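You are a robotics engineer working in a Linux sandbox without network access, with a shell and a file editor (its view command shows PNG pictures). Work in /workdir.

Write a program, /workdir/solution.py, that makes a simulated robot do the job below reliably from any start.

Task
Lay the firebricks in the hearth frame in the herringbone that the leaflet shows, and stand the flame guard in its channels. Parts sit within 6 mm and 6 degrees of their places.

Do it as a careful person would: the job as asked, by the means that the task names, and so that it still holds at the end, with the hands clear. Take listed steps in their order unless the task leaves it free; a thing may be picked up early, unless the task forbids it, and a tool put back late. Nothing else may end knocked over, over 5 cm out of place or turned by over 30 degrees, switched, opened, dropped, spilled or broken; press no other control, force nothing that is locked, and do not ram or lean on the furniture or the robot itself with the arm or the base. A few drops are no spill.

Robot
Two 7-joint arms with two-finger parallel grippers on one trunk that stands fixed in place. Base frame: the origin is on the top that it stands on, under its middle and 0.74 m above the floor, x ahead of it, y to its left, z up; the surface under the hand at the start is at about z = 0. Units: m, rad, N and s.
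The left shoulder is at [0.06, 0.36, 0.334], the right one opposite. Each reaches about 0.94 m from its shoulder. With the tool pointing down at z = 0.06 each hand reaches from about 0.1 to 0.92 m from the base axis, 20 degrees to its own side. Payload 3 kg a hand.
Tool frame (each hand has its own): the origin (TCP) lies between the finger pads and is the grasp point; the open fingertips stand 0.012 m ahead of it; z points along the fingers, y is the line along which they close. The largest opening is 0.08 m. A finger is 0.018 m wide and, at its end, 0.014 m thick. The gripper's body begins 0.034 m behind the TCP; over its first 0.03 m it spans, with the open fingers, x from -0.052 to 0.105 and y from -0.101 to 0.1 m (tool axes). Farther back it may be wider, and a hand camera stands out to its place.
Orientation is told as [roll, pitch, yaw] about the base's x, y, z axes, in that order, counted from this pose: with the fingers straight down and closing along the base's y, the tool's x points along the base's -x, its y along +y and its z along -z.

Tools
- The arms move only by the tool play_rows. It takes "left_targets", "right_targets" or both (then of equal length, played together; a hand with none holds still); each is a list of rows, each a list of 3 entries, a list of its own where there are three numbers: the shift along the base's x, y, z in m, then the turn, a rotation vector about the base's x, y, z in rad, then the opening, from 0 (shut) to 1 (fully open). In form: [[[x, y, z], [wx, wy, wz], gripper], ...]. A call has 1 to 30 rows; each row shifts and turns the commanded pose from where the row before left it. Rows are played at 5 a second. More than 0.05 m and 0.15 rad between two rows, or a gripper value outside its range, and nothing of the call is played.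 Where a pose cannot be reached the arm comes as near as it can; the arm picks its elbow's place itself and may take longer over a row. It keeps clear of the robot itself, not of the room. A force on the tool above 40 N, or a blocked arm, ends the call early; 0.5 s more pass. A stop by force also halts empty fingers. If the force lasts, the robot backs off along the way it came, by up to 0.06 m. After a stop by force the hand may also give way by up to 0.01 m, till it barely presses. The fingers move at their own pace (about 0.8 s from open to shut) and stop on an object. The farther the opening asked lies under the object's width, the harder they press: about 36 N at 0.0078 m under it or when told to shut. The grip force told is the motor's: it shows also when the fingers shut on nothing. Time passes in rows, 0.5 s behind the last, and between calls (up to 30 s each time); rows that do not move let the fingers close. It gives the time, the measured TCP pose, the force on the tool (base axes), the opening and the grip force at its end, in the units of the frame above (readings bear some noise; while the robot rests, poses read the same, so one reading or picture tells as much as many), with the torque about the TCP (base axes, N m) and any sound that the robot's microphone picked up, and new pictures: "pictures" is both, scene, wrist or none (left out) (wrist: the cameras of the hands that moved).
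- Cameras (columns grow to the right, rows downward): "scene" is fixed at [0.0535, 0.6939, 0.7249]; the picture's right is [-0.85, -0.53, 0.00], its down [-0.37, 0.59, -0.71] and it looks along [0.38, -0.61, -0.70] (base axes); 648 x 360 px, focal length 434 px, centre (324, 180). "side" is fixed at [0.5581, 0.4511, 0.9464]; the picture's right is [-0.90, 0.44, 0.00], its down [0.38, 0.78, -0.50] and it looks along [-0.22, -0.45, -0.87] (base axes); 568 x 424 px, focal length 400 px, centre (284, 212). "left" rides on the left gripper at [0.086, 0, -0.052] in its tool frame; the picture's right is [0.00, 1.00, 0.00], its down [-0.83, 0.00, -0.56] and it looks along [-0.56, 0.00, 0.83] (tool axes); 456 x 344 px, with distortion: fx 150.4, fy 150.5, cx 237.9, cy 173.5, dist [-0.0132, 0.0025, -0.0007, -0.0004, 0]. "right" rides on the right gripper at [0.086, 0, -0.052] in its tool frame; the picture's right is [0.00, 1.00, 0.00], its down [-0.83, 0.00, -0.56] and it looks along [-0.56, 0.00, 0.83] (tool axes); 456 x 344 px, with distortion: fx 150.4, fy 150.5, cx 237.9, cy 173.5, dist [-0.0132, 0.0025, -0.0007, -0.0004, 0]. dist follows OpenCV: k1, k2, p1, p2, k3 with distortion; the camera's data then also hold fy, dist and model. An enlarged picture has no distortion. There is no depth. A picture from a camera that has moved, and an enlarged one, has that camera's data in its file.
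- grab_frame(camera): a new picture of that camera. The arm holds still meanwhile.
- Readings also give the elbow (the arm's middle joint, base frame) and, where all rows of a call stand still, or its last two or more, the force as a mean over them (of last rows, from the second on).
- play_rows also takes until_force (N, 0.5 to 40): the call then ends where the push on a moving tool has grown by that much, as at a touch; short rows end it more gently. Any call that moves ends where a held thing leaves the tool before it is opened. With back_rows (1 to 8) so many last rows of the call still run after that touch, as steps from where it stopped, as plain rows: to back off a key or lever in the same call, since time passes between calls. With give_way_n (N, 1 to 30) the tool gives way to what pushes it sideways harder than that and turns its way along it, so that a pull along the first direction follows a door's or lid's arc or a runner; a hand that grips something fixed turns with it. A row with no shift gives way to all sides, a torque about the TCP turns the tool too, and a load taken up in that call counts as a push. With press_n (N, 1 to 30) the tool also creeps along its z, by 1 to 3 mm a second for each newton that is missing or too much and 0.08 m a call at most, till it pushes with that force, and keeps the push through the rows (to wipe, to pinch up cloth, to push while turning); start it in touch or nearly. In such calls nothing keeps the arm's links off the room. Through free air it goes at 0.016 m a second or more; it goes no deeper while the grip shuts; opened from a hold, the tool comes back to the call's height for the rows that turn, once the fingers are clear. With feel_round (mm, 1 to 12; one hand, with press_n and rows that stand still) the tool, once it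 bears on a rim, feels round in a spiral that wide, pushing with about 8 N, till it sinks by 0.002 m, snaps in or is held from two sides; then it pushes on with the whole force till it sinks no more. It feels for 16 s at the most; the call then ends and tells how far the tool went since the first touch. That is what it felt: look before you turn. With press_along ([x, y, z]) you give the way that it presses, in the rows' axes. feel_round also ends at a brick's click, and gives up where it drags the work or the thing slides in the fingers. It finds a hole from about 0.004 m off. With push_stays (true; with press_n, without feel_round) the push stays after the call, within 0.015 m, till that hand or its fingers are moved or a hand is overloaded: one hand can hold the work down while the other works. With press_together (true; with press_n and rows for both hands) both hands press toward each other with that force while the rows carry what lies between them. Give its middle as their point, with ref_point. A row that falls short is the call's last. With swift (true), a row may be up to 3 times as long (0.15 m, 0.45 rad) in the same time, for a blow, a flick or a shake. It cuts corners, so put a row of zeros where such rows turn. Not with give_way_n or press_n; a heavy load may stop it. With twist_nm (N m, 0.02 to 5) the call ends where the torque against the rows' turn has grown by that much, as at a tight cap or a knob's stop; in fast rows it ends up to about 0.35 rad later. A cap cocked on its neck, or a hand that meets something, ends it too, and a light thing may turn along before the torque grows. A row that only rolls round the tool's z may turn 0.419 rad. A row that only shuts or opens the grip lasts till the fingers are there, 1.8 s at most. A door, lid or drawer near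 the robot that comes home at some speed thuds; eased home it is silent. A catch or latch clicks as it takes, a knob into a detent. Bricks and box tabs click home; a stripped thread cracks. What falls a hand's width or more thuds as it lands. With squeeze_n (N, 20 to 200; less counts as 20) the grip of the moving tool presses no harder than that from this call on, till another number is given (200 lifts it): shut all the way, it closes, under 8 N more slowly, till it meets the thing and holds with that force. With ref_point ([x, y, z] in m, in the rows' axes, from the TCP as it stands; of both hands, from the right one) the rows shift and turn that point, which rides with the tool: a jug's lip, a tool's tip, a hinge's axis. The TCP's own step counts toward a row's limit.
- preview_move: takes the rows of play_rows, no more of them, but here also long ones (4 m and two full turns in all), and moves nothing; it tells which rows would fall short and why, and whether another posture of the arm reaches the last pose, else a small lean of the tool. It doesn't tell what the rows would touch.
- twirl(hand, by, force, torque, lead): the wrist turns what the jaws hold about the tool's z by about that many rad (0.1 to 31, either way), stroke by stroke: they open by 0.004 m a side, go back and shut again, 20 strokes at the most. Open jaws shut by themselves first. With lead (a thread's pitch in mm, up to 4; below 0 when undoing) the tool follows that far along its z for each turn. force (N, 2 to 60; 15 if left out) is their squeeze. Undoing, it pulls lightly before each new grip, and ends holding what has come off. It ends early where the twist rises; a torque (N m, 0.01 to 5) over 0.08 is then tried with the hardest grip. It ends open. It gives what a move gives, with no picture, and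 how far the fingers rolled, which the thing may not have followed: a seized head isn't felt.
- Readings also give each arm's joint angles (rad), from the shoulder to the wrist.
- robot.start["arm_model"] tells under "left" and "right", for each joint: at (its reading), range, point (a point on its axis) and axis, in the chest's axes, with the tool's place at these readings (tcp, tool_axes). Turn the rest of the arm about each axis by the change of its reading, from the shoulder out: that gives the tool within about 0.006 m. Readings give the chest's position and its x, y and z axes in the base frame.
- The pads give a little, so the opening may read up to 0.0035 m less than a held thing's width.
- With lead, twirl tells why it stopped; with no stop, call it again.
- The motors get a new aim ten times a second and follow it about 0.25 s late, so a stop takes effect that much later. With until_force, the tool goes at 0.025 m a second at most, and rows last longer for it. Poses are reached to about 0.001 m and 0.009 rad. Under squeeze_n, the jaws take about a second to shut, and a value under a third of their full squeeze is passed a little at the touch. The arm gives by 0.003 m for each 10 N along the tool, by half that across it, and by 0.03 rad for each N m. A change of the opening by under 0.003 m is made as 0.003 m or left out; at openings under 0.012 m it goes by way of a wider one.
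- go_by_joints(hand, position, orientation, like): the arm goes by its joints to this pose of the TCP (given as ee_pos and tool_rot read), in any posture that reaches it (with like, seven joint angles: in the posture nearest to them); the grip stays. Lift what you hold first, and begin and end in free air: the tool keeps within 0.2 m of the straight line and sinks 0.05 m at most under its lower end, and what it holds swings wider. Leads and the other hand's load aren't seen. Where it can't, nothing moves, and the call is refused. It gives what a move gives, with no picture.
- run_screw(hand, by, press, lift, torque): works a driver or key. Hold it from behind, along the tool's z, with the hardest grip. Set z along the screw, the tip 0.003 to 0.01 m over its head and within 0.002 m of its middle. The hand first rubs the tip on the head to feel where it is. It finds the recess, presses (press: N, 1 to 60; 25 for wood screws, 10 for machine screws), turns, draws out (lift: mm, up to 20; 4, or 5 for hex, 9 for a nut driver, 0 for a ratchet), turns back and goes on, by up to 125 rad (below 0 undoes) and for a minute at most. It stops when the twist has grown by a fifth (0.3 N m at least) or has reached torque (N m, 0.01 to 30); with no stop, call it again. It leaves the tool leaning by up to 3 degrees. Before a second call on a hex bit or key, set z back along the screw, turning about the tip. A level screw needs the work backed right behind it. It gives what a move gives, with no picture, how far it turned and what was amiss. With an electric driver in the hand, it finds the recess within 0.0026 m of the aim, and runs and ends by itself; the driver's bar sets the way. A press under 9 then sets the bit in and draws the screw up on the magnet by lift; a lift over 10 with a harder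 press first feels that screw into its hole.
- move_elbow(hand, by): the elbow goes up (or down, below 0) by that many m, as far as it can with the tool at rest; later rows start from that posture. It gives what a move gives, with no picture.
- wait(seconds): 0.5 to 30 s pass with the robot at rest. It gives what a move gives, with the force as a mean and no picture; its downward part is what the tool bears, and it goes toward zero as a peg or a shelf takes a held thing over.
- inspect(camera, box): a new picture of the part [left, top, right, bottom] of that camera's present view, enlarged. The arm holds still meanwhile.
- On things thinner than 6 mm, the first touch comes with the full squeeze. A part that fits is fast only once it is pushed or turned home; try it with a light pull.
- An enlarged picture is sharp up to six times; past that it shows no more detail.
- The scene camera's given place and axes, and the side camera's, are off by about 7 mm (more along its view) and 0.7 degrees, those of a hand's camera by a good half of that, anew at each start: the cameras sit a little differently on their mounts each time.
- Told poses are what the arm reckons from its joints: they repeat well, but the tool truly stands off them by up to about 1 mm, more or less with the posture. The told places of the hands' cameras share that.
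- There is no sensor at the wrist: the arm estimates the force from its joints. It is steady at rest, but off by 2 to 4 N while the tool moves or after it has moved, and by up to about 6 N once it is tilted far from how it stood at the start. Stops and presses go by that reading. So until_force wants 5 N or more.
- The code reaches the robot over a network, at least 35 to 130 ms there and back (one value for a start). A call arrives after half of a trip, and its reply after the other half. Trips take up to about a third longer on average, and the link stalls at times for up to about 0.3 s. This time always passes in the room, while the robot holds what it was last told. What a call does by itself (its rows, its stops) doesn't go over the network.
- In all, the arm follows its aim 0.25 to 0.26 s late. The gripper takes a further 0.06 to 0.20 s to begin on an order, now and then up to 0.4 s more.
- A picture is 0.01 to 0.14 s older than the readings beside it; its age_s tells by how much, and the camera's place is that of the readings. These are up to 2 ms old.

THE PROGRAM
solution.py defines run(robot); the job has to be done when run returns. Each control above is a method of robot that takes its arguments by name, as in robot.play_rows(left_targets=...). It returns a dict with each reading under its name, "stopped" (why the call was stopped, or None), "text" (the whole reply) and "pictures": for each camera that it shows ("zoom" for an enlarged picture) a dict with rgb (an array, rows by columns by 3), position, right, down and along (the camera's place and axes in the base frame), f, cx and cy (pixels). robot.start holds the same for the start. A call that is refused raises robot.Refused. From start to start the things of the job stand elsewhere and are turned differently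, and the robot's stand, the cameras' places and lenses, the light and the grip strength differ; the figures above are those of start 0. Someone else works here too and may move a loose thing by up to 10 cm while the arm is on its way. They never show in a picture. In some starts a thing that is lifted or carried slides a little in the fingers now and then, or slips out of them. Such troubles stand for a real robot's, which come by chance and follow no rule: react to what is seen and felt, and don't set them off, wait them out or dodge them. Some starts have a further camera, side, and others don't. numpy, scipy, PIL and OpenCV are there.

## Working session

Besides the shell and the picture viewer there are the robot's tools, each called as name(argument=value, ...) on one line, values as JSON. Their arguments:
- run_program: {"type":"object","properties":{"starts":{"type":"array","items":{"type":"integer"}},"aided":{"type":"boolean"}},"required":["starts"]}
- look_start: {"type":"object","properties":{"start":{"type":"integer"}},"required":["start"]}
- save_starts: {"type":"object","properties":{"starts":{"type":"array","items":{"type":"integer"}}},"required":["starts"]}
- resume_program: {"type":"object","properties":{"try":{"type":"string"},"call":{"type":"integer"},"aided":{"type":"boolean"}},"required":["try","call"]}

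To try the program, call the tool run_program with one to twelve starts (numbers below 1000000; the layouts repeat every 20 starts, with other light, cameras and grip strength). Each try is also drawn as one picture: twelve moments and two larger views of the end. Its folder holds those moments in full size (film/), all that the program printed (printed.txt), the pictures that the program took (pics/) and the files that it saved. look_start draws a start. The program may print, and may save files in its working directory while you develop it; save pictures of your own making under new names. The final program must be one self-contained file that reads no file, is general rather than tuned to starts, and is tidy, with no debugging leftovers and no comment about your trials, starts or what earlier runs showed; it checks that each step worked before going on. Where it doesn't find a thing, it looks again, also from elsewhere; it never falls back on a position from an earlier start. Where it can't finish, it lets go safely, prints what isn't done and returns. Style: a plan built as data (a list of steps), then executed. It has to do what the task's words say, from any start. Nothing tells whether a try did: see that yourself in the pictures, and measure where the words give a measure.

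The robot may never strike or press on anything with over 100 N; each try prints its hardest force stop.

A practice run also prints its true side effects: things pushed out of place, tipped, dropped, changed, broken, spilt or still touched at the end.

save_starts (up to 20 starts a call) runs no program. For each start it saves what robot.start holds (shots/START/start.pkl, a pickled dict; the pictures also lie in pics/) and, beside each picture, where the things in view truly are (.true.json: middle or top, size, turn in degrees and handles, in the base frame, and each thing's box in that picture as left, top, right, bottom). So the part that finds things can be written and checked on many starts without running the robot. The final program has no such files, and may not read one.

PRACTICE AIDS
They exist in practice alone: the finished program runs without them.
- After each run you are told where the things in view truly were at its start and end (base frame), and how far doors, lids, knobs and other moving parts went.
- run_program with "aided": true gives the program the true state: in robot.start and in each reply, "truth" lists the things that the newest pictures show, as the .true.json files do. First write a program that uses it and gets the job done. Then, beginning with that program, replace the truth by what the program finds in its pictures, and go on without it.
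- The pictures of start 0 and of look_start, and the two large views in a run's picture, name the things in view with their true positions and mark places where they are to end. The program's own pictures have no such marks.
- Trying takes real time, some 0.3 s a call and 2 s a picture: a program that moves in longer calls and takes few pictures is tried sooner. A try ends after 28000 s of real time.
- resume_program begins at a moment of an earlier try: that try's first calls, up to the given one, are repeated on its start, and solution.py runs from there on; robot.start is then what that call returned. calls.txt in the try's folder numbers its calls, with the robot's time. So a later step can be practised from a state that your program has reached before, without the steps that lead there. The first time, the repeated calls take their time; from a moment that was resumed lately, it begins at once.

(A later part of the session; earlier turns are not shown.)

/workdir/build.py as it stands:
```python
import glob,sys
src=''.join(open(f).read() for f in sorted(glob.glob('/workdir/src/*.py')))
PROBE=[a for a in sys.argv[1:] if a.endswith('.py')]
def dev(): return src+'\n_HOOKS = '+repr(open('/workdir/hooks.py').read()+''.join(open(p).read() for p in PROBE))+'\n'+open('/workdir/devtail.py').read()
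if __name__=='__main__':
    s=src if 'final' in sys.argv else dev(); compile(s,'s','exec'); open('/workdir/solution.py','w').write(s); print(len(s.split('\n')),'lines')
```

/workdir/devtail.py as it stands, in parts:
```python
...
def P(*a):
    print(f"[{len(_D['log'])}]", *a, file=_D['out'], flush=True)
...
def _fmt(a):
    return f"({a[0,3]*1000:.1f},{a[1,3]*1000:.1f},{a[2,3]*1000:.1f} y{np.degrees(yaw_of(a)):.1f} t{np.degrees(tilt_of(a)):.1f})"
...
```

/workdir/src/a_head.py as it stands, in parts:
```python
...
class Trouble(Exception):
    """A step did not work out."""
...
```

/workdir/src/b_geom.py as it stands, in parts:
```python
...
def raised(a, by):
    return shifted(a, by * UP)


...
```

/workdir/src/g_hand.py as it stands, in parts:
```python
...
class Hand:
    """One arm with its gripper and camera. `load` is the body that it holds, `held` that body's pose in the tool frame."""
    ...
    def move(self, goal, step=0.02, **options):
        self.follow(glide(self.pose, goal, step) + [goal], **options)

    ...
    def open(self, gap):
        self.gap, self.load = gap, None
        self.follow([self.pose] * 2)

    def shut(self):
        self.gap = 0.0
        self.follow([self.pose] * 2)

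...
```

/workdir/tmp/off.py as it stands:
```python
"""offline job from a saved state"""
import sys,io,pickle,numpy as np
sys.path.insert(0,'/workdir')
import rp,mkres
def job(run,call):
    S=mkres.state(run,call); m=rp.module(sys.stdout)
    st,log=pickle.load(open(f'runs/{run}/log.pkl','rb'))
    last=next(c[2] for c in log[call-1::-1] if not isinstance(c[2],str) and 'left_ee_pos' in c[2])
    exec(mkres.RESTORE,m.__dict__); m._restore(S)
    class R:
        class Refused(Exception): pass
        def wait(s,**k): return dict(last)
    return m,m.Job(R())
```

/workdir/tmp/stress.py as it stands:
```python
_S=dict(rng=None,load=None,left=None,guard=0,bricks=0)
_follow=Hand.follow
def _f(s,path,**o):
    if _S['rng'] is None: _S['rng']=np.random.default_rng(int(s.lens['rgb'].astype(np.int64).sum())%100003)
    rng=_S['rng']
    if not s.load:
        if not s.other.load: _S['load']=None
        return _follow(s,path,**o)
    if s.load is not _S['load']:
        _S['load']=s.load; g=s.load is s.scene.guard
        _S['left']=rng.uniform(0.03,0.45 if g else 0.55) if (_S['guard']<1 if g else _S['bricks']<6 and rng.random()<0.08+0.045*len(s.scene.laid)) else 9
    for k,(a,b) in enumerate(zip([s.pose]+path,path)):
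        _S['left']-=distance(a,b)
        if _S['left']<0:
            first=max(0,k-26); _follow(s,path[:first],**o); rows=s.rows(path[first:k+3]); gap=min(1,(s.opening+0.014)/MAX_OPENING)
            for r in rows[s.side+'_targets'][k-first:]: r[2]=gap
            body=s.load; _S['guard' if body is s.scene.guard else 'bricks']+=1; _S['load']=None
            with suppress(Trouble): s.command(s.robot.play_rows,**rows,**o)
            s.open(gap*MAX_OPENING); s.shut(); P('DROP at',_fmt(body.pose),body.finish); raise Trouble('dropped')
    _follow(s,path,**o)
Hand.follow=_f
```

View /workdir/runs/050_start102/film.png

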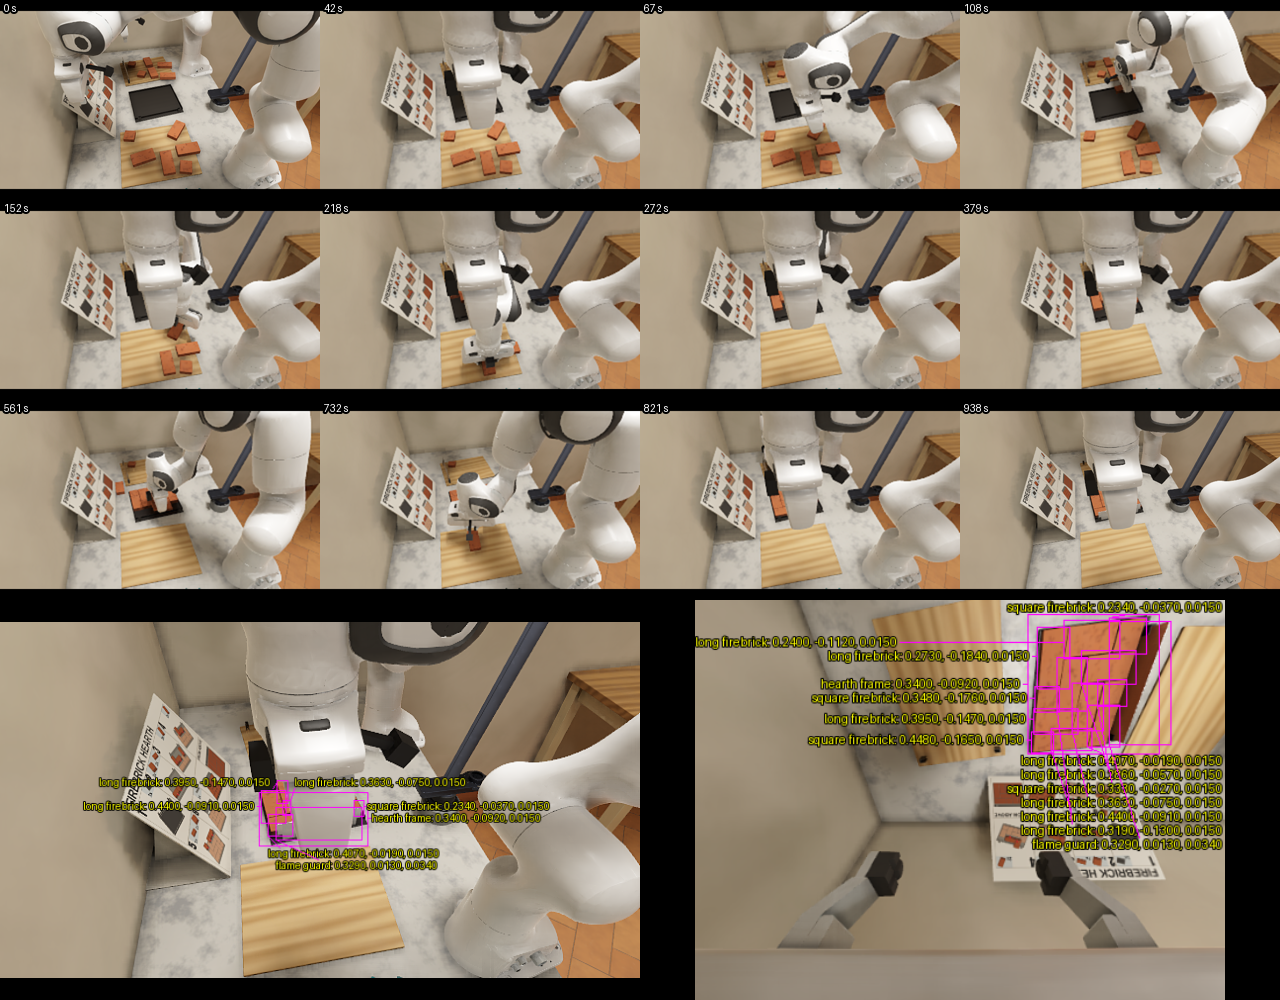

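```bash
cd /workdir && cat src/g_hand.py | sed -n 1,312p; grep -n -E "measure_guard|grasp|square|let_in \(" runs/049_start9[4-7]/out.txt | cut -c1-140
```

```text
# ---------------------------------------------------------------------------------- moving the hands

@dataclass
class Scene:
    """What is known of the room and of the things in it. `wall` is the side wall's y; `laid` gives the brick at each filled place."""
    wall: float
    leaflet: Body = None
    frame: Body = None
    holders: Body = None
    guard: Body = None
    guard_waits: bool = False               # in its holders
    guard_taken: bool = False               # out of them
    guard_stands: bool = False              # in the frame's channels
    loose: list = field(default_factory=list)
    laid: dict = field(default_factory=dict)

    @property
    def room(self):
        room = TABLE + TRUNK + SIDE_WALL.at(pose((0, self.wall, 0)))
        return room + (LEAFLET + BACK_WALL).at(self.leaflet.pose) if self.leaflet else room

    def things(self, *without):
        things = [self.frame, self.holders, self.guard, *self.loose, *self.laid.values()]
        return boxes_of(thing for thing in things if thing and thing not in without)

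    def obstacles(self, *without):
        return self.room + self.things(*without)

    def hiders(self, *without):
        """What may stand in a camera's way."""
        return self.leaflet.boxes + self.things(*without)


def glide(a, b, step=0.04, long_way=False):
    """The poses of the rows that lead from a to b."""
    swing = wrap(yaw_of(b) - yaw_of(a))
    swing -= long_way * np.copysign(2 * np.pi, swing)
    lean = turn_between(a, flat_pose(0, 0, 0, -swing) @ b)
    count = int(max(distance(a, b) / step, (abs(swing) + np.linalg.norm(lean)) / 0.13)) + 1
    return [flat_pose(*(a[:3, 3] + t * (b[:3, 3] - a[:3, 3])), t * swing) @ pose(turn=t * lean) @ shifted(a, -a[:3, 3])
            for t in np.arange(1, count + 1) / count]


def hand_boxes(opening):
    return HAND_BODY + finger_boxes(opening)


class Hand:
    """One arm with its gripper and camera. `load` is the body that it holds, `held` that body's pose in the tool frame."""

    def __init__(self, robot, side, readings, scene):
        self.robot, self.side, self.readings, self.scene = robot, side, readings, scene
        chest = pose(readings["chest position"])
        chest[:3, :3] = np.array(readings["chest axes"]).T
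        self.arm = Arm(readings["arm_model"][side], chest)
        self.lens = readings["pictures"][side]
        self.cast = float(np.median(redness_of(self.lens["rgb"])))
        self.mount, self.stance = Correction(), Correction()
        self.rest = tool_pose(0.40, self.arm.shoulder[1], 0.45)
        self.resting = min(self.arm.postures(self.rest), key=self.strain)
        self.calibrated = False
        self.other = self.load = self.held = None
        self.gap = MAX_OPENING

    @property
    def pose(self):
        result = pose(self.readings[f"{self.side}_ee_pos"])
        result[:3, :3] = Rotation.from_euler("xyz", self.readings[f"{self.side}_tool_rot"]).as_matrix()
        return result @ FINGERS_DOWN

    @property
    def joints(self):
        return np.array(self.readings[f"{self.side}_joint angles"])

    @property
    def opening(self):
        return self.readings[f"{self.side}_opening"]

    @property
    def shell(self):
        """The hand and its load, in the tool frame."""
        return hand_boxes(max(self.gap, self.opening)) + (self.load.shape.at(self.held) if self.load else Boxes())

    # ---- looking

    def look(self, points=None, margin=6):
        """A picture of all that the camera sees, or one enlarged to these points."""
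        size = np.array(self.lens["rgb"].shape[1::-1])
        box = [0, 0, *size]
        if points is not None:
            local = apply(inverse(self.pose @ CAMERA @ self.mount.pose), points)
            pixels = self.lens["f"] * local[:, :2] / np.maximum(local[:, 2:], 0.01) + (self.lens["cx"], self.lens["cy"])
            low, high = (pixels.min(0) - margin).clip(0, size), (pixels.max(0) + margin).clip(0, size)
            half = size / 2 * np.clip(((high - low) / size).max(), 1 / 6, 1)
            middle = ((low + high) / 2).clip(half, size - half)
            box = [*(middle - half), *(middle + half)]
        picture = self.robot.inspect(camera=self.side, box=[int(round(v)) for v in box])["pictures"]["zoom"]
        return View(picture, self.cast, self.mount, self.stance, (finger_boxes(self.opening).grown(0.0015) + PALM).at(self.pose))

    def views(self, points):
        return [self.look(), self.look(points)]

    # ---- single moves

    def command(self, control, **arguments):
        try:
            reply = control(**arguments)
        except self.robot.Refused as refusal:
            raise Refusal(f"the {self.side} arm refuses a move: {refusal}") from refusal
        self.readings.update(reply)
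        self.stance = Correction()
        if self.load:
            self.load.pose = self.pose @ self.held
        stopped = reply["stopped"] or ""
        if self.load and ("left the tool" in stopped or self.opening < 0.001):
            self.load = None
            raise Trouble(f"the {self.side} hand has lost what it held")
        if stopped:
            raise (Touch if "force" in stopped else Trouble)(f"the {self.side} hand was {stopped}")

    def rows(self, path):
        return {f"{self.side}_targets": [[(b[:3, 3] - a[:3, 3]).tolist(), turn_between(a, b).tolist(), self.gap / MAX_OPENING]
                                         for a, b in zip([self.pose] + path, path)]}

    def follow(self, path, **options):
        for first in range(0, len(path), 30):
            part = path[first:first + 30]
            self.command(self.robot.play_rows, **self.rows(part), **options)
            if distance(self.pose, part[-1]) > 0.006 or angle(self.pose, part[-1]) > 0.05:
                raise Trouble(f"the {self.side} arm fell short")

    def move(self, goal, step=0.02, **options):
        self.follow(glide(self.pose, goal, step) + [goal], **options)

    def settle(self, goal):
        """Takes out what is left of a move's error."""
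        for _ in range(3):
            if distance(self.pose, goal) > 0.0003 or angle(self.pose, goal) > 0.003:
                self.move(goal, 0.005)

    def feel_to(self, goal, force=12):
        """Moves slowly, so that a touch stops the hand gently."""
        self.move(goal, 0.003, until_force=force)

    def touch(self, farthest, force=7, step=0.002):
        """Moves until the hand, or what it holds, bears on something. Tells whether it did."""
        try:
            self.move(farthest, step, until_force=force)
        except Touch:
            return True
        return False

    def open(self, gap):
        self.gap, self.load = gap, None
        self.follow([self.pose] * 2)

    def shut(self):
        self.gap = 0.0
        self.follow([self.pose] * 2)

    def set_down(self):
        """Lowers the load until it bears on something, lets it go and backs away."""
        self.touch(raised(self.pose, -self.load.boxes.corners()[:, 2].min() - 0.004))
        self.open(min(self.opening + 0.016, MAX_OPENING))
        self.move(backed(self.pose, 0.04), 0.01)

    def hold(self, body):
        self.load, self.held = body, inverse(self.pose) @ body.pose

    # ---- postures and routes

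    def slack(self, joints, others=None):
        """The room that postures have to spare toward the arm itself, the other arm and the room."""
        arm, balls = self.arm, self.arm.balls(joints)
        other = self.other.arm.balls(self.other.joints if others is None else others)
        outer = (arm.links >= 2) & (arm.links <= 7)
        return np.min([arm.own_gap(joints, balls) - 0.029, arm.gap_to_balls(joints, balls, other, self.other.arm.radii) - 0.03,
                       (self.scene.room.distance_to(balls[..., outer, :]) - arm.radii[outer]).min(-1) - 0.025], 0)

    def strain(self, joints):
        """How awkward postures are: about 0.5 with the elbow up, 1 with the arm stretched, 2 with the wrist turned over."""
        ends = np.minimum(joints - self.arm.low, self.arm.high - joints)
        cramp = np.maximum(0.25 - ends, 0).sum(-1) + np.maximum(0.9 - joints[..., 3], 0)
        return 0.3 * np.abs(joints[..., 2]) + 0.6 * np.abs(joints[..., 4]) + 2 * cramp

    def track(self, joints, path, others=None):
        """The postures along a path from these joints; None where the arm cannot follow it freely."""
        postures = self.arm.track(joints, path) if path else joints[None]
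        if postures is None:
            return None
        slack = self.slack(np.vstack([joints, postures]), others)
        return postures if slack.min() > min(0.0, slack[0] - 0.002) else None

    def postures(self, goal, then=(), others=None):
        """Pairs (effort, posture) at the goal from which the arm can go on along `then`, the easiest first."""
        joints = self.arm.postures(goal)
        slack = self.slack(joints, others) if len(joints) else np.zeros(0)
        efforts, last = self.strain(joints) + 20 * np.maximum(0.015 - slack, 0), np.inf
        for k in sorted(np.flatnonzero(slack > 0), key=lambda k: efforts[k])[:40]:
            if np.abs(joints[k] - last).max() > 0.15:
                last = joints[k]
                if self.track(last, list(then), others) is not None:
                    yield efforts[k], last

    def effort(self, goal, then=()):
        """How awkward it is to be at the goal and go on along `then` while the other arm rests; infinite if it cannot be done."""
        return next(self.postures(goal, then, self.other.resting), [np.inf])[0]

    def allowed(self, path):
        """Asks the robot whether it can follow the path."""
        thinned = path[::-1 - len(path) // 30][::-1]
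        return not path or "fall short" not in self.robot.preview_move(**self.rows(thinned))["text"]

    def routes(self, goal):
        """Paths to the goal, up, across and down, on which the hand and its load touch nothing; the lowest first."""
        start, shell, things = self.pose, self.shell, self.scene.obstacles(self.load)
        step = 0.025 if self.load else 0.04
        for height, detour, long_way in itertools.product((0.0, 0.075, 0.095, 0.125, 0.18, 0.32), (False, True), (False, True)):
            a, b = (raised(end, max(0.0, height - end[2, 3])) for end in (start, goal))
            across = glide(a, b, step, long_way)
            if detour:
                middle = across[len(across) // 2]
                middle = shifted(middle, (0.37 - middle[0, 3], 0, 0))
                across = glide(a, middle, step) + glide(middle, b, step)
            if all(shell.at(tool).gap_to(things) > 0.009 for tool in across[::-1] + [a]):
                yield glide(start, a, 0.02) + [a] + across + [b] + glide(b, goal, 0.025)

    def sweep(self, start, goal):
        """Postures by way of which the arm gets from one posture to another untouched; None if the search finds none."""
        shell, things = self.shell, self.scene.obstacles(self.load)
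        least_slack = min(0.0, self.slack(np.array([start, goal])).min()) - 0.004
        least_gap = min(0.015, *(shell.at(self.arm.forward(end)).gap_to(things) - 0.002 for end in (start, goal)))

        def free(a, b):
            between = np.linspace(a, b, int(np.abs(b - a).max() / 0.05) + 2)
            return (self.slack(between).min() > least_slack
                    and all(shell.at(tool).gap_to(things) > least_gap for tool in self.arm.forward(between)))

        if least_gap < 0.005:
            return None
        dice, trees, found = np.random.default_rng(0), ([[start]], [[goal]]), [start, goal] if free(start, goal) else None
        for n in range(0 if found else 400):
            branch = trees[n % 2][dice.integers(len(trees[n % 2]))]
            step = dice.normal((0, -0.15, 0, -0.15, 0, 0, 0), 0.25) + dice.uniform(0, 0.4) * ((goal, start)[n % 2] - branch[-1])
            branch = branch + [np.clip(branch[-1] + step, self.arm.low + 0.08, self.arm.high - 0.08)]
            if free(*branch[-2:]):
                trees[n % 2].append(branch)
                nearest = min(trees[1 - n % 2], key=lambda other: np.linalg.norm(other[-1] - branch[-1]))
                if free(branch[-1], nearest[-1]):
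                    found = (branch + nearest[::-1])[::(1, -1)[n % 2]]
                    break
        stops = []
        while found and len(found) > 1:
            skip = next(k for k in range(len(found) - 1, 0, -1) if k == 1 or free(found[0], found[k]))
            stops += list(np.linspace(found[0], found[skip], int(np.abs(found[skip] - found[0]).max() / 0.9) + 2)[1:])
            found = found[skip:]
        return stops or None

    def swing(self, posture):
        """Rises clear of the things and goes by the joints into the posture. Tells whether there was a way."""
        climbs = [glide(self.pose, shifted(self.pose, (outward, 0, 0.03)), 0.01) for outward in (0.0, 0.03)]
        for climb in [[]] + climbs if self.pose[2, 3] > 0.12 else climbs + [[]]:
            start = self.track(self.joints, climb)
            stops = start is not None and self.sweep(start[-1], posture)
            if stops and self.allowed(climb):
                self.follow(climb)
                break
        else:
            return False
        for stop in stops:
            tool = self.arm.forward(stop)
            orientation = Rotation.from_matrix((tool @ FINGERS_DOWN)[:3, :3]).as_euler("xyz")
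            try:
                self.command(self.robot.go_by_joints, hand=self.side, position=tool[:3, 3].tolist(),
                             orientation=orientation.tolist(), like=stop.tolist())
            except Refusal:
                return False
        return True

    def travel(self, choices):
        """Goes to one of the choices (goal, then), so that the arm can go on along `then`. Gives that choice's index."""
        best = {k: found for k, choice in enumerate(choices) for found in itertools.islice(self.postures(*choice), 1)}
        order = sorted(best, key=lambda k: 2 * best[k][0] + 0.3 * abs(best[k][1][6] - self.joints[6]))
        for k in order:
            goal, then = choices[k]
            for path in itertools.islice(self.routes(goal), 8):
                postures = self.track(self.joints, path + list(then))
                if postures is not None and self.strain(postures[len(path) - 1]) < best[k][0] + 0.6 and self.allowed(path + list(then)):
                    self.follow(path)
                    return k
        for k, above in itertools.product(order, (0.03, 0.0, 0.08)):
            goal, then = choices[k]
            descent = glide(raised(goal, above), goal, 0.015)
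            for _, posture in itertools.islice(self.postures(raised(goal, above), descent + list(then)), 3):
                if self.swing(posture) and self.allowed(descent + list(then)):
                    self.follow(descent)
                    return k
        raise Trouble(f"the {self.side} arm finds no way")

    def go(self, goal):
        self.travel([(goal, ())])

    @property
    def parked(self):
        return np.abs(self.joints - self.resting).max() < 0.1

    def park(self):
        """Takes the arm out of the other's way, always in the same posture."""
        if not self.parked and not self.swing(self.resting):
            self.go(self.rest)


runs/049_start94/out.txt:54:[129] lay ==== the square brick at column 3, row 1
runs/049_start94/out.txt:75:[189] lay ==== the square brick at column 5, row 1
runs/049_start94/out.txt:168:[431] lay ==== the square brick at column 3, row 4
runs/049_start94/out.txt:218:[537] lay ==== the square brick at column 1, row 4
runs/049_start94/out.txt:231:[585] measure_guard (511.3,-364.6,37.5 y-90.3 t0.2) m0.97/344 err[ 1.3  0.4 -0.5] -0.3/0.2 waits True 0s
runs/049_start94/out.txt:232:[595] grasp right 0.0029 (511.0,-364.7,56.5 y-90.3 t0.1) F[-1.2, -2.2, 0.5] 2s
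runs/049_start94/out.txt:237:[605] square (-0.0,-0.0,18.3 y-180.0 t0.0) (338.2,-136.6,55.5 y177.9 t0.1) m0.97/344 err[ 1.2  0.4 -0.5] -0.1/0
runs/049_start94/out.txt:241:[617] let_in (-0.1,0.1,0.2 y0.1 t0.1) (337.2,-176.6,34.5 y178.3 t0.2) m0.97/344 err[1.2 0.4 0.5] 0.3/0.2 32s
runs/049_start95/out.txt:34:[89] lay ==== the square brick at column 3, row 1
runs/049_start95/out.txt:55:[149] lay ==== the square brick at column 5, row 1
runs/049_start95/out.txt:120:[341] lay ==== the square brick at column 3, row 4
runs/049_start95/out.txt:141:[401] lay ==== the square brick at column 1, row 4
runs/049_start95/out.txt:154:[448] measure_guard (497.6,-385.3,36.8 y-93.7 t0.1) m0.99/262 err[-0.4 -0.3 -1.2] 0.3/0.1 waits True 0s
runs/049_start95/out.txt:155:[458] grasp right 0.0029 (497.6,-385.6,55.5 y-93.7 t0.1) F[1.0, -0.4, 0.0] 1s
runs/049_start95/out.txt:160:[468] square (0.0,0.0,18.0 y-180.0 t0.0) (356.3,-54.6,54.6 y88.5 t0.3) m0.99/262 err[ 0.3 -0.6 -1.4] 0.5/0.3 13
runs/049_start95/out.txt:164:[480] let_in (-1.1,0.0,0.2 y0.1 t0.0) (395.5,-57.1,33.9 y88.6 t0.1) m0.99/262 err[-0.5 -0.1 -0.1] 0.6/0.1 34s
runs/049_start96/out.txt:34:[92] lay ==== the square brick at column 3, row 1
runs/049_start96/out.txt:60:[140] lay ==== the square brick at column 3, row 1
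runs/049_start96/out.txt:80:[196] lay ==== the square brick at column 5, row 1
runs/049_start96/out.txt:149:[391] lay ==== the square brick at column 3, row 4
runs/049_start96/out.txt:194:[497] lay ==== the square brick at column 1, row 4
runs/049_start96/out.txt:219:[545] lay ==== the square brick at column 1, row 4
runs/049_start96/out.txt:235:[595] measure_guard (500.6,-364.2,37.5 y-90.0 t0.2) m0.90/342 err[ 0.6  0.8 -0.5] 0.0/0.2 waits True 0s
runs/049_start96/out.txt:236:[605] grasp right 0.003 (501.0,-364.2,56.4 y-89.8 t0.2) F[-0.6, 1.9, -1.2] 2s
runs/049_start96/out.txt:241:[615] square (-0.0,-0.0,18.3 y-180.0 t0.0) (347.5,-102.2,55.3 y169.3 t0.2) m0.90/342 err[-1.5 -0.2 -0.7] 0.3/0.
runs/049_start96/out.txt:245:[627] let_in (0.4,0.2,-0.1 y-0.0 t0.1) (339.5,-141.7,34.0 y169.3 t0.2) m0.90/342 err[-1.5  0.3 -0. ] 0.3/0.2 28
runs/049_start97/out.txt:34:[92] lay ==== the square brick at column 3, row 1
runs/049_start97/out.txt:75:[187] lay ==== the square brick at column 5, row 1
runs/049_start97/out.txt:144:[378] lay ==== the square brick at column 3, row 4
runs/049_start97/out.txt:171:[450] lay ==== the square brick at column 1, row 4
runs/049_start97/out.txt:195:[497] lay ==== the square brick at column 1, row 4
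runs/049_start97/out.txt:210:[550] measure_guard (501.1,-352.1,37.4 y-89.5 t0.3) m0.96/270 err[-0.9 -0.1 -0.6] -0.5/0.3 waits True 0s
runs/049_start97/out.txt:211:[560] grasp right 0.0029 (500.7,-352.1,57.2 y-89.4 t0.3) F[3.2, 0.9, 0.6] 2s
runs/049_start97/out.txt:216:[570] square (0.0,0.0,19.7 y-180.0 t0.0) (316.5,-44.7,56.3 y86.0 t0.1) m0.96/270 err[-0.5  0.3  0.3] 0.0/0.1 12
runs/049_start97/out.txt:220:[582] let_in (0.3,-0.0,-0.2 y0.0 t0.2) (276.2,-41.9,33.5 y86.2 t0.3) m0.96/270 err[ 0.2  0.1 -0.5] 0.2/0.3 27s
```

```bash
cd /workdir && cat > tmp/gslip.py <<'E'
_G=dict(n=0)
_feel=Hand.feel_to
def _g(s,goal,force=12):
    if s.load is not None and s.load is s.scene.guard and ((_G['n']==0 and force==20) or (_G['n']==1 and force==10)):
        if _G['n']==0: _feel(s,raised(s.pose,0.016),force)
        else: _feel(s,goal,force)
        _G['n']+=1; body=s.load
        s.open(0.014); P('SLIP at',_fmt(body.pose)); s.move(raised(s.pose,0.03)); s.shut(); raise Trouble('slipped')
    _feel(s,goal,force)
Hand.feel_to=_g
E
sed -n 148,155p runs/049_start95/out.txt | cut -c1-120; sed -n 230,236p runs/049_start96/out.txt | cut -c1-120
```

```text
[420] aim [0.1 0.2] free [ 1.  1. -0.] 0s
[429] let_in drop 7.5 miss [0.7 0.1 0.9] [-3.8 -1.7  0.4] F[0.4, 0.3, 0.4] 11s
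[433] follow_hearth (280.0,-53.4,-0.8 y-91.5 t0.2) m0.86/139 err[-2.   0.4 -0.8] 0.5/0.2 0s
[433] is_seated True off(-0.3,1.2,-0.0 y-90.0 t0.0) 1(358.8,44.8,13.9 y178.5 t0.2) m0.99/216 err[-1.2 -0.2 -1.1] 0.5/0.2
[438] POSTS before holders match 0.99 contrast 0.95 seen 273 off 1.5 tilt 0.007
[443] POSTS before channels match 0.40 contrast 0.21 seen 171 off 1.8 tilt 0.005
[448] measure_guard (497.6,-385.3,36.8 y-93.7 t0.1) m0.99/262 err[-0.4 -0.3 -1.2] 0.3/0.1 waits True 0s
[458] grasp right 0.0029 (497.6,-385.6,55.5 y-93.7 t0.1) F[1.0, -0.4, 0.0] 1s
[576] follow_hearth (358.5,-30.8,0.7 y170.1 t0.0) m0.68/99 err[-2.  -0.6  0.7] 0.1/0.0 0s
[576] is_seated True off(0.3,0.0,0.0 y89.9 t0.0) 1(443.8,-121.8,15.7 y-100.0 t0.0) m1.00/191 err[-1.2 -0.8  0.7] 0.0/0.0
[580] swing True left -> [-0.1 -0.7  0.1  2.4  0.   1.4 -0. ] off 0.008 5s
[585] POSTS before holders match 0.88 contrast 0.71 seen 275 off 1.0 tilt 0.007
[590] POSTS before channels match 0.53 contrast 0.42 seen 301 off 0.8 tilt 0.010
[595] measure_guard (500.6,-364.2,37.5 y-90.0 t0.2) m0.90/342 err[ 0.6  0.8 -0.5] 0.0/0.2 waits True 0s
[605] grasp right 0.003 (501.0,-364.2,56.4 y-89.8 t0.2) F[-0.6, 1.9, -1.2] 2s
```

```bash
cd /workdir && (time python mkres.py 049_start95 433 tmp/gslip.py) 2>&1 | tail -4; grep -c "SLIP at" solution.py
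```

```text
real	1m14.407s
user	1m17.679s
sys	0m0.243s
1
```

resume_program(try="049_start95", call=433, aided=true)

```text
start 95: the program ran to its end; ended at 760 s after 148 calls; force stops 0; side effects: none; picture: runs/051_start95/film.png
truly, at the start (base frame, m): hearth frame middle [0.291, -0.054, 0.015], turned -92.0 degrees; long firebrick middle [0.329, -0.44, 0.019], turned -94.0 degrees; square firebrick middle [0.443, -0.41, 0.019], turned 144.0 degrees; long firebrick middle [0.338, -0.308, 0.019], turned -94.0 degrees; square firebrick middle [0.411, -0.319, 0.019], turned -142.0 degrees; long firebrick middle [0.262, -0.474, 0.019], turned -92.0 degrees; long firebrick middle [0.253, -0.303, 0.019], turned -94.0 degrees; long firebrick middle [0.313, 0.208, 0.019], turned -56.0 degrees; long firebrick middle [0.33, 0.34, 0.019], turned -87.0 degrees; long firebrick middle [0.228, 0.321, 0.019], turned -177.0 degrees; square firebrick middle [0.484, 0.376, 0.019], turned 150.0 degrees; square firebrick middle [0.399, 0.347, 0.019], turned 63.0 degrees; long firebrick middle [0.531, 0.272, 0.018], turned 162.0 degrees; flame guard middle [0.498, -0.385, 0.038], turned -94.0 degrees; firebrick hearth leaflet middle [0.641, -0.05, 0.133], turned -90.0 degrees; parts board middle [0.364, -0.376, 0.017], turned -94.0 degrees
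truly, at the end (base frame, m): hearth frame middle [0.291, -0.054, 0.015], turned -92.0 degrees; long firebrick middle [0.305, -0.079, 0.015], turned -91.0 degrees; square firebrick middle [0.36, 0.045, 0.015], turned 178.0 degrees; long firebrick middle [0.229, -0.103, 0.015], turned 178.0 degrees; square firebrick middle [0.202, -0.152, 0.015], turned 178.0 degrees; long firebrick middle [0.355, -0.131, 0.015], turned -92.0 degrees; long firebrick middle [0.257, -0.029, 0.015], turned -92.0 degrees; long firebrick middle [0.276, -0.155, 0.015], turned -2.0 degrees; long firebrick middle [0.284, 0.047, 0.015], turned 178.0 degrees; long firebrick middle [0.332, -0.006, 0.015], turned 179.0 degrees; square firebrick middle [0.206, -0.052, 0.015], turned 88.0 degrees; square firebrick middle [0.356, -0.056, 0.015], turned -2.0 degrees; long firebrick middle [0.208, 0.023, 0.015], turned 88.0 degrees; flame guard middle [0.396, -0.057, 0.034], turned 88.0 degrees; parts board middle [0.363, -0.376, 0.017], turned -94.0 degrees
stand the guard: slipped
stand the guard: slipped
The hearth is finished.
```

```bash
cd /workdir && grep -v -E "is_seated|follow_hearth|swing|check_hold" runs/051_start95/out.txt | cut -c1-190 | head -70; python sc.py 051; sed -n 1,80p tmp/t94.py
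```

```text
[6] measure_guard (497.6,-385.2,37.2 y-93.8 t0.1) m0.99/265 err[-0.4 -0.2 -0.8] 0.2/0.1 waits True 0s
[16] grasp right 0.0029 (497.5,-384.6,55.4 y-93.7 t0.4) F[1.6, -0.5, 0.3] 1s
[18] SLIP at (497.6,-384.5,52.8 y86.4 t0.3)
[20] take TROUBLE slipped
[26] find_frame (281.4,-52.8,1.3 y-91.6 t0.1) m0.96/80 err[-0.6  0.9  1.3] 0.4/0.1 6s
[58] find_guard (497.7,-384.9,37.2 y-93.6 t0.2) m0.99/341 err[-0.3  0.1 -0.8] 0.4/0.2 waits True truth [([0.498, -0.385, 0.038], -94.0, 0, [0.008, 0.068])] 97s
[58] find_parts laid 12 loose 0 wall -0.648 guard (497.7,-384.9,37.2 y-93.6 t0.2) m0.99/341 err[-0.3  0.1 -0.8] 0.4/0.2
 118s
[63] measure_guard (497.6,-385.0,37.2 y-93.6 t0.2) m0.98/342 err[-0.4 -0.  -0.8] 0.4/0.2 waits True 0s
[73] grasp right 0.0029 (497.7,-385.4,55.9 y86.3 t0.5) F[-0.5, -1.2, 0.1] 2s
[74] take right 0.0029 (497.3,-384.8,87.8 y-93.8 t0.2) m0.98/342 err[ 0.3 -0.8 -1.2] 0.2/0.2 q[ 0.   0.1 -0.1  2.6  0.   0.4  1.6] 18s
[83] STOP play_rows stopped in row 13 (right hand): the force on the tool changed by as much as was asked; the commanded pose now lies on the row's line, as far along as the tool got
[83] touch True short [ 0.1  0.8 13.3] F[0.8, -0.5, -2.0] (355.8,-54.1,54.9 y88.1 t0.3) m0.98/342 err[-0.2  0.9 -1.1] 0.1/0.3 4s
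[83] square (0.0,0.0,18.3 y180.0 t0.0) (355.8,-54.1,54.9 y88.1 t0.3) m0.98/342 err[-0.2  0.9 -1.1] 0.1/0.3 9s
[90] STOP play_rows stopped in row 19 (right hand): the force on the tool changed by as much as was asked; the commanded pose now lies on the row's line, as far along as the tool got
[90] touch True short [ 0.  -4.3  0.7] F[-0.5, 0.2, -2.9] (395.9,-53.9,57.8 y88.4 t3.3) m0.98/342 err[-0.1  0.1 -0.2] 0.4/-0.7 5s
[95] SLIP at (395.7,-55.9,49.5 y88.5 t0.3)
[97] let_in TROUBLE slipped
[103] find_frame (281.2,-52.8,0.9 y-91.5 t0.1) m0.67/9 err[-0.8  0.9  0.9] 0.5/0.1 7s
[139] guard_stands True off (0.8,-0.4,-1.7 y-0.1 t0.2) (395.8,-56.8,33.0 y-91.6 t0.2) m0.94/253 err[-0.2  0.2 -1. ] 0.4/0.2 3s
[139] find_guard (395.8,-56.8,33.0 y-91.6 t0.2) m0.94/253 err[-0.2  0.2 -1. ] 0.4/0.2 waits False truth [([0.396, -0.057, 0.034], 88.0, 0, [0.004, 0.064])] 111s
[139] find_parts laid 12 loose 0 wall -0.648 guard (395.8,-56.8,33.0 y-91.6 t0.2) m0.94/253 err[-0.2  0.2 -1. ] 0.4/0.2
 133s
051_start95 OK  cells 20 max 2.9mm 1deg z0 guard [1.2 0.  0. ] calls 148 t 760 The hearth is finished.
from off import *
import itertools,time,io
m,J=job('043_start69',648); m._D['out']=io.StringIO()
sc=J.scene; b=sc.loose[0]; sc.loose=[b]; L=J.layer
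m.Hand.park=lambda s:None; m.Hand.travel=lambda s,w:0; m.Hand.touch=lambda s,*a:True; m.Hand.command=lambda s,*a,**k:None
class R: play_rows=None
for h in J.hands: h.robot=R
cases=[(.14,.238,55),(.14,.238,145),(.17,.27,50),(.18,.31,70),(.185,.36,90),(.18,.42,110),(.13,.48,160),(.11,.22,20),(.12,.12,60),(.13,.0,90),(.16,-.25,-50),(.18,-.40,90),(.13,-.2,0),(.14,-.48,30)]
for x,y,yaw in cases[int(sys.argv[1])::2]:
    b.pose=m.flat_pose(x,y,0.011,np.radians(yaw)); L.drags=[]; out=f'{x} {y} {yaw}:'; t=time.time()
    for it in range(5):
        c=L.choose([*m.grips_of(b),*m.rough_grips_of(b)],None,np.inf)
        if c: out+=f' GRIP {c[0].side} {c[1].cost:.2f}'; break
        try: L.drag(L.ways_clear([b],m.room_beside))
        except m.Trouble as e: out+=' FAIL'; break
        out+=' ->(%.3f,%.3f)'%tuple(b.position[:2])
    print(out,f'{time.time()-t:.0f}s',flush=True)
```

```bash
cd /workdir && python build.py && cd tmp && (timeout 550 python t94.py 0 > t94a.txt 2>&1 &  timeout 550 python t94.py 1 > t94b.txt 2>&1; wait); cat t94a.txt t94b.txt; nproc
```

```text
2235 lines
Traceback (most recent call last):
  File "/workdir/tmp/t94.py", line 3, in <module>
    m,J=job('043_start69',648); m._D['out']=io.StringIO()
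        ~~~^^^^^^^^^^^^^^^^^^^
  File "/workdir/tmp/off.py", line 6, in job
    S=mkres.state(run,call); m=rp.module(sys.stdout)
  File "/workdir/mkres.py", line 9, in state
    with contextlib.redirect_stdout(io.StringIO()): m,J=rp.replay('runs/'+run,call)
                                                        ~~~~~~~~~^^^^^^^^^^^^^^^^^^
  File "/workdir/rp.py", line 30, in replay
    m=module(out,own and f'{run}/solution.py'); J=m.Job; box={}
  File "/workdir/rp.py", line 28, in module
    m=types.ModuleType('sol'); sys.modules['sol']=m; exec(compile(open(code).read() if code else build.dev(),'solution.py','exec'),m.__dict__); m._D['out']=out or io.StringIO(); m._D['replay']=True; dv.G=m.__dict__; return m
                                                                  ~~~~^^^^^^
FileNotFoundError: [Errno 2] No such file or directory: 'runs/043_start69/solution.py'
Traceback (most recent call last):
  File "/workdir/tmp/t94.py", line 3, in <module>
    m,J=job('043_start69',648); m._D['out']=io.StringIO()
        ~~~^^^^^^^^^^^^^^^^^^^
  File "/workdir/tmp/off.py", line 6, in job
    S=mkres.state(run,call); m=rp.module(sys.stdout)
  File "/workdir/mkres.py", line 9, in state
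    with contextlib.redirect_stdout(io.StringIO()): m,J=rp.replay('runs/'+run,call)
                                                        ~~~~~~~~~^^^^^^^^^^^^^^^^^^
  File "/workdir/rp.py", line 30, in replay
    m=module(out,own and f'{run}/solution.py'); J=m.Job; box={}
  File "/workdir/rp.py", line 28, in module
    m=types.ModuleType('sol'); sys.modules['sol']=m; exec(compile(open(code).read() if code else build.dev(),'solution.py','exec'),m.__dict__); m._D['out']=out or io.StringIO(); m._D['replay']=True; dv.G=m.__dict__; return m
                                                                  ~~~~^^^^^^
FileNotFoundError: [Errno 2] No such file or directory: 'runs/043_start69/solution.py'
2
```

```bash
cd /workdir && (timeout 550 python tmp/t94.py 0 > tmp/t94a.txt 2>&1 &  timeout 550 python tmp/t94.py 1 > tmp/t94b.txt 2>&1; wait); cat tmp/t94a.txt tmp/t94b.txt
```

```text
0.14 0.238 55: ->(0.152,0.169) GRIP right 1.00 28s
0.17 0.27 50: GRIP right 4.88 11s
0.185 0.36 90: ->(0.185,0.430) GRIP left 2.38 25s
0.13 0.48 160: GRIP left 4.13 6s
0.12 0.12 60: GRIP left 0.00 3s
0.16 -0.25 -50: ->(0.166,-0.180) GRIP left 0.30 28s
0.13 -0.2 0: GRIP left 2.15 8s
0.14 0.238 145: GRIP right 0.70 3s
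0.18 0.31 70: ->(0.183,0.240) GRIP right 2.45 30s
0.18 0.42 110: GRIP left 4.13 8s
0.11 0.22 20: GRIP right 4.88 11s
0.13 0.0 90: ->(0.157,-0.065) GRIP left 0.60 9s
0.18 -0.4 90: ->(0.229,-0.449) ->(0.299,-0.449) GRIP left 0.70 33s
0.14 -0.48 30: FAIL 12s
```

```bash
cd /workdir && python build.py tmp/stress.py
```

```text
2235 lines
```

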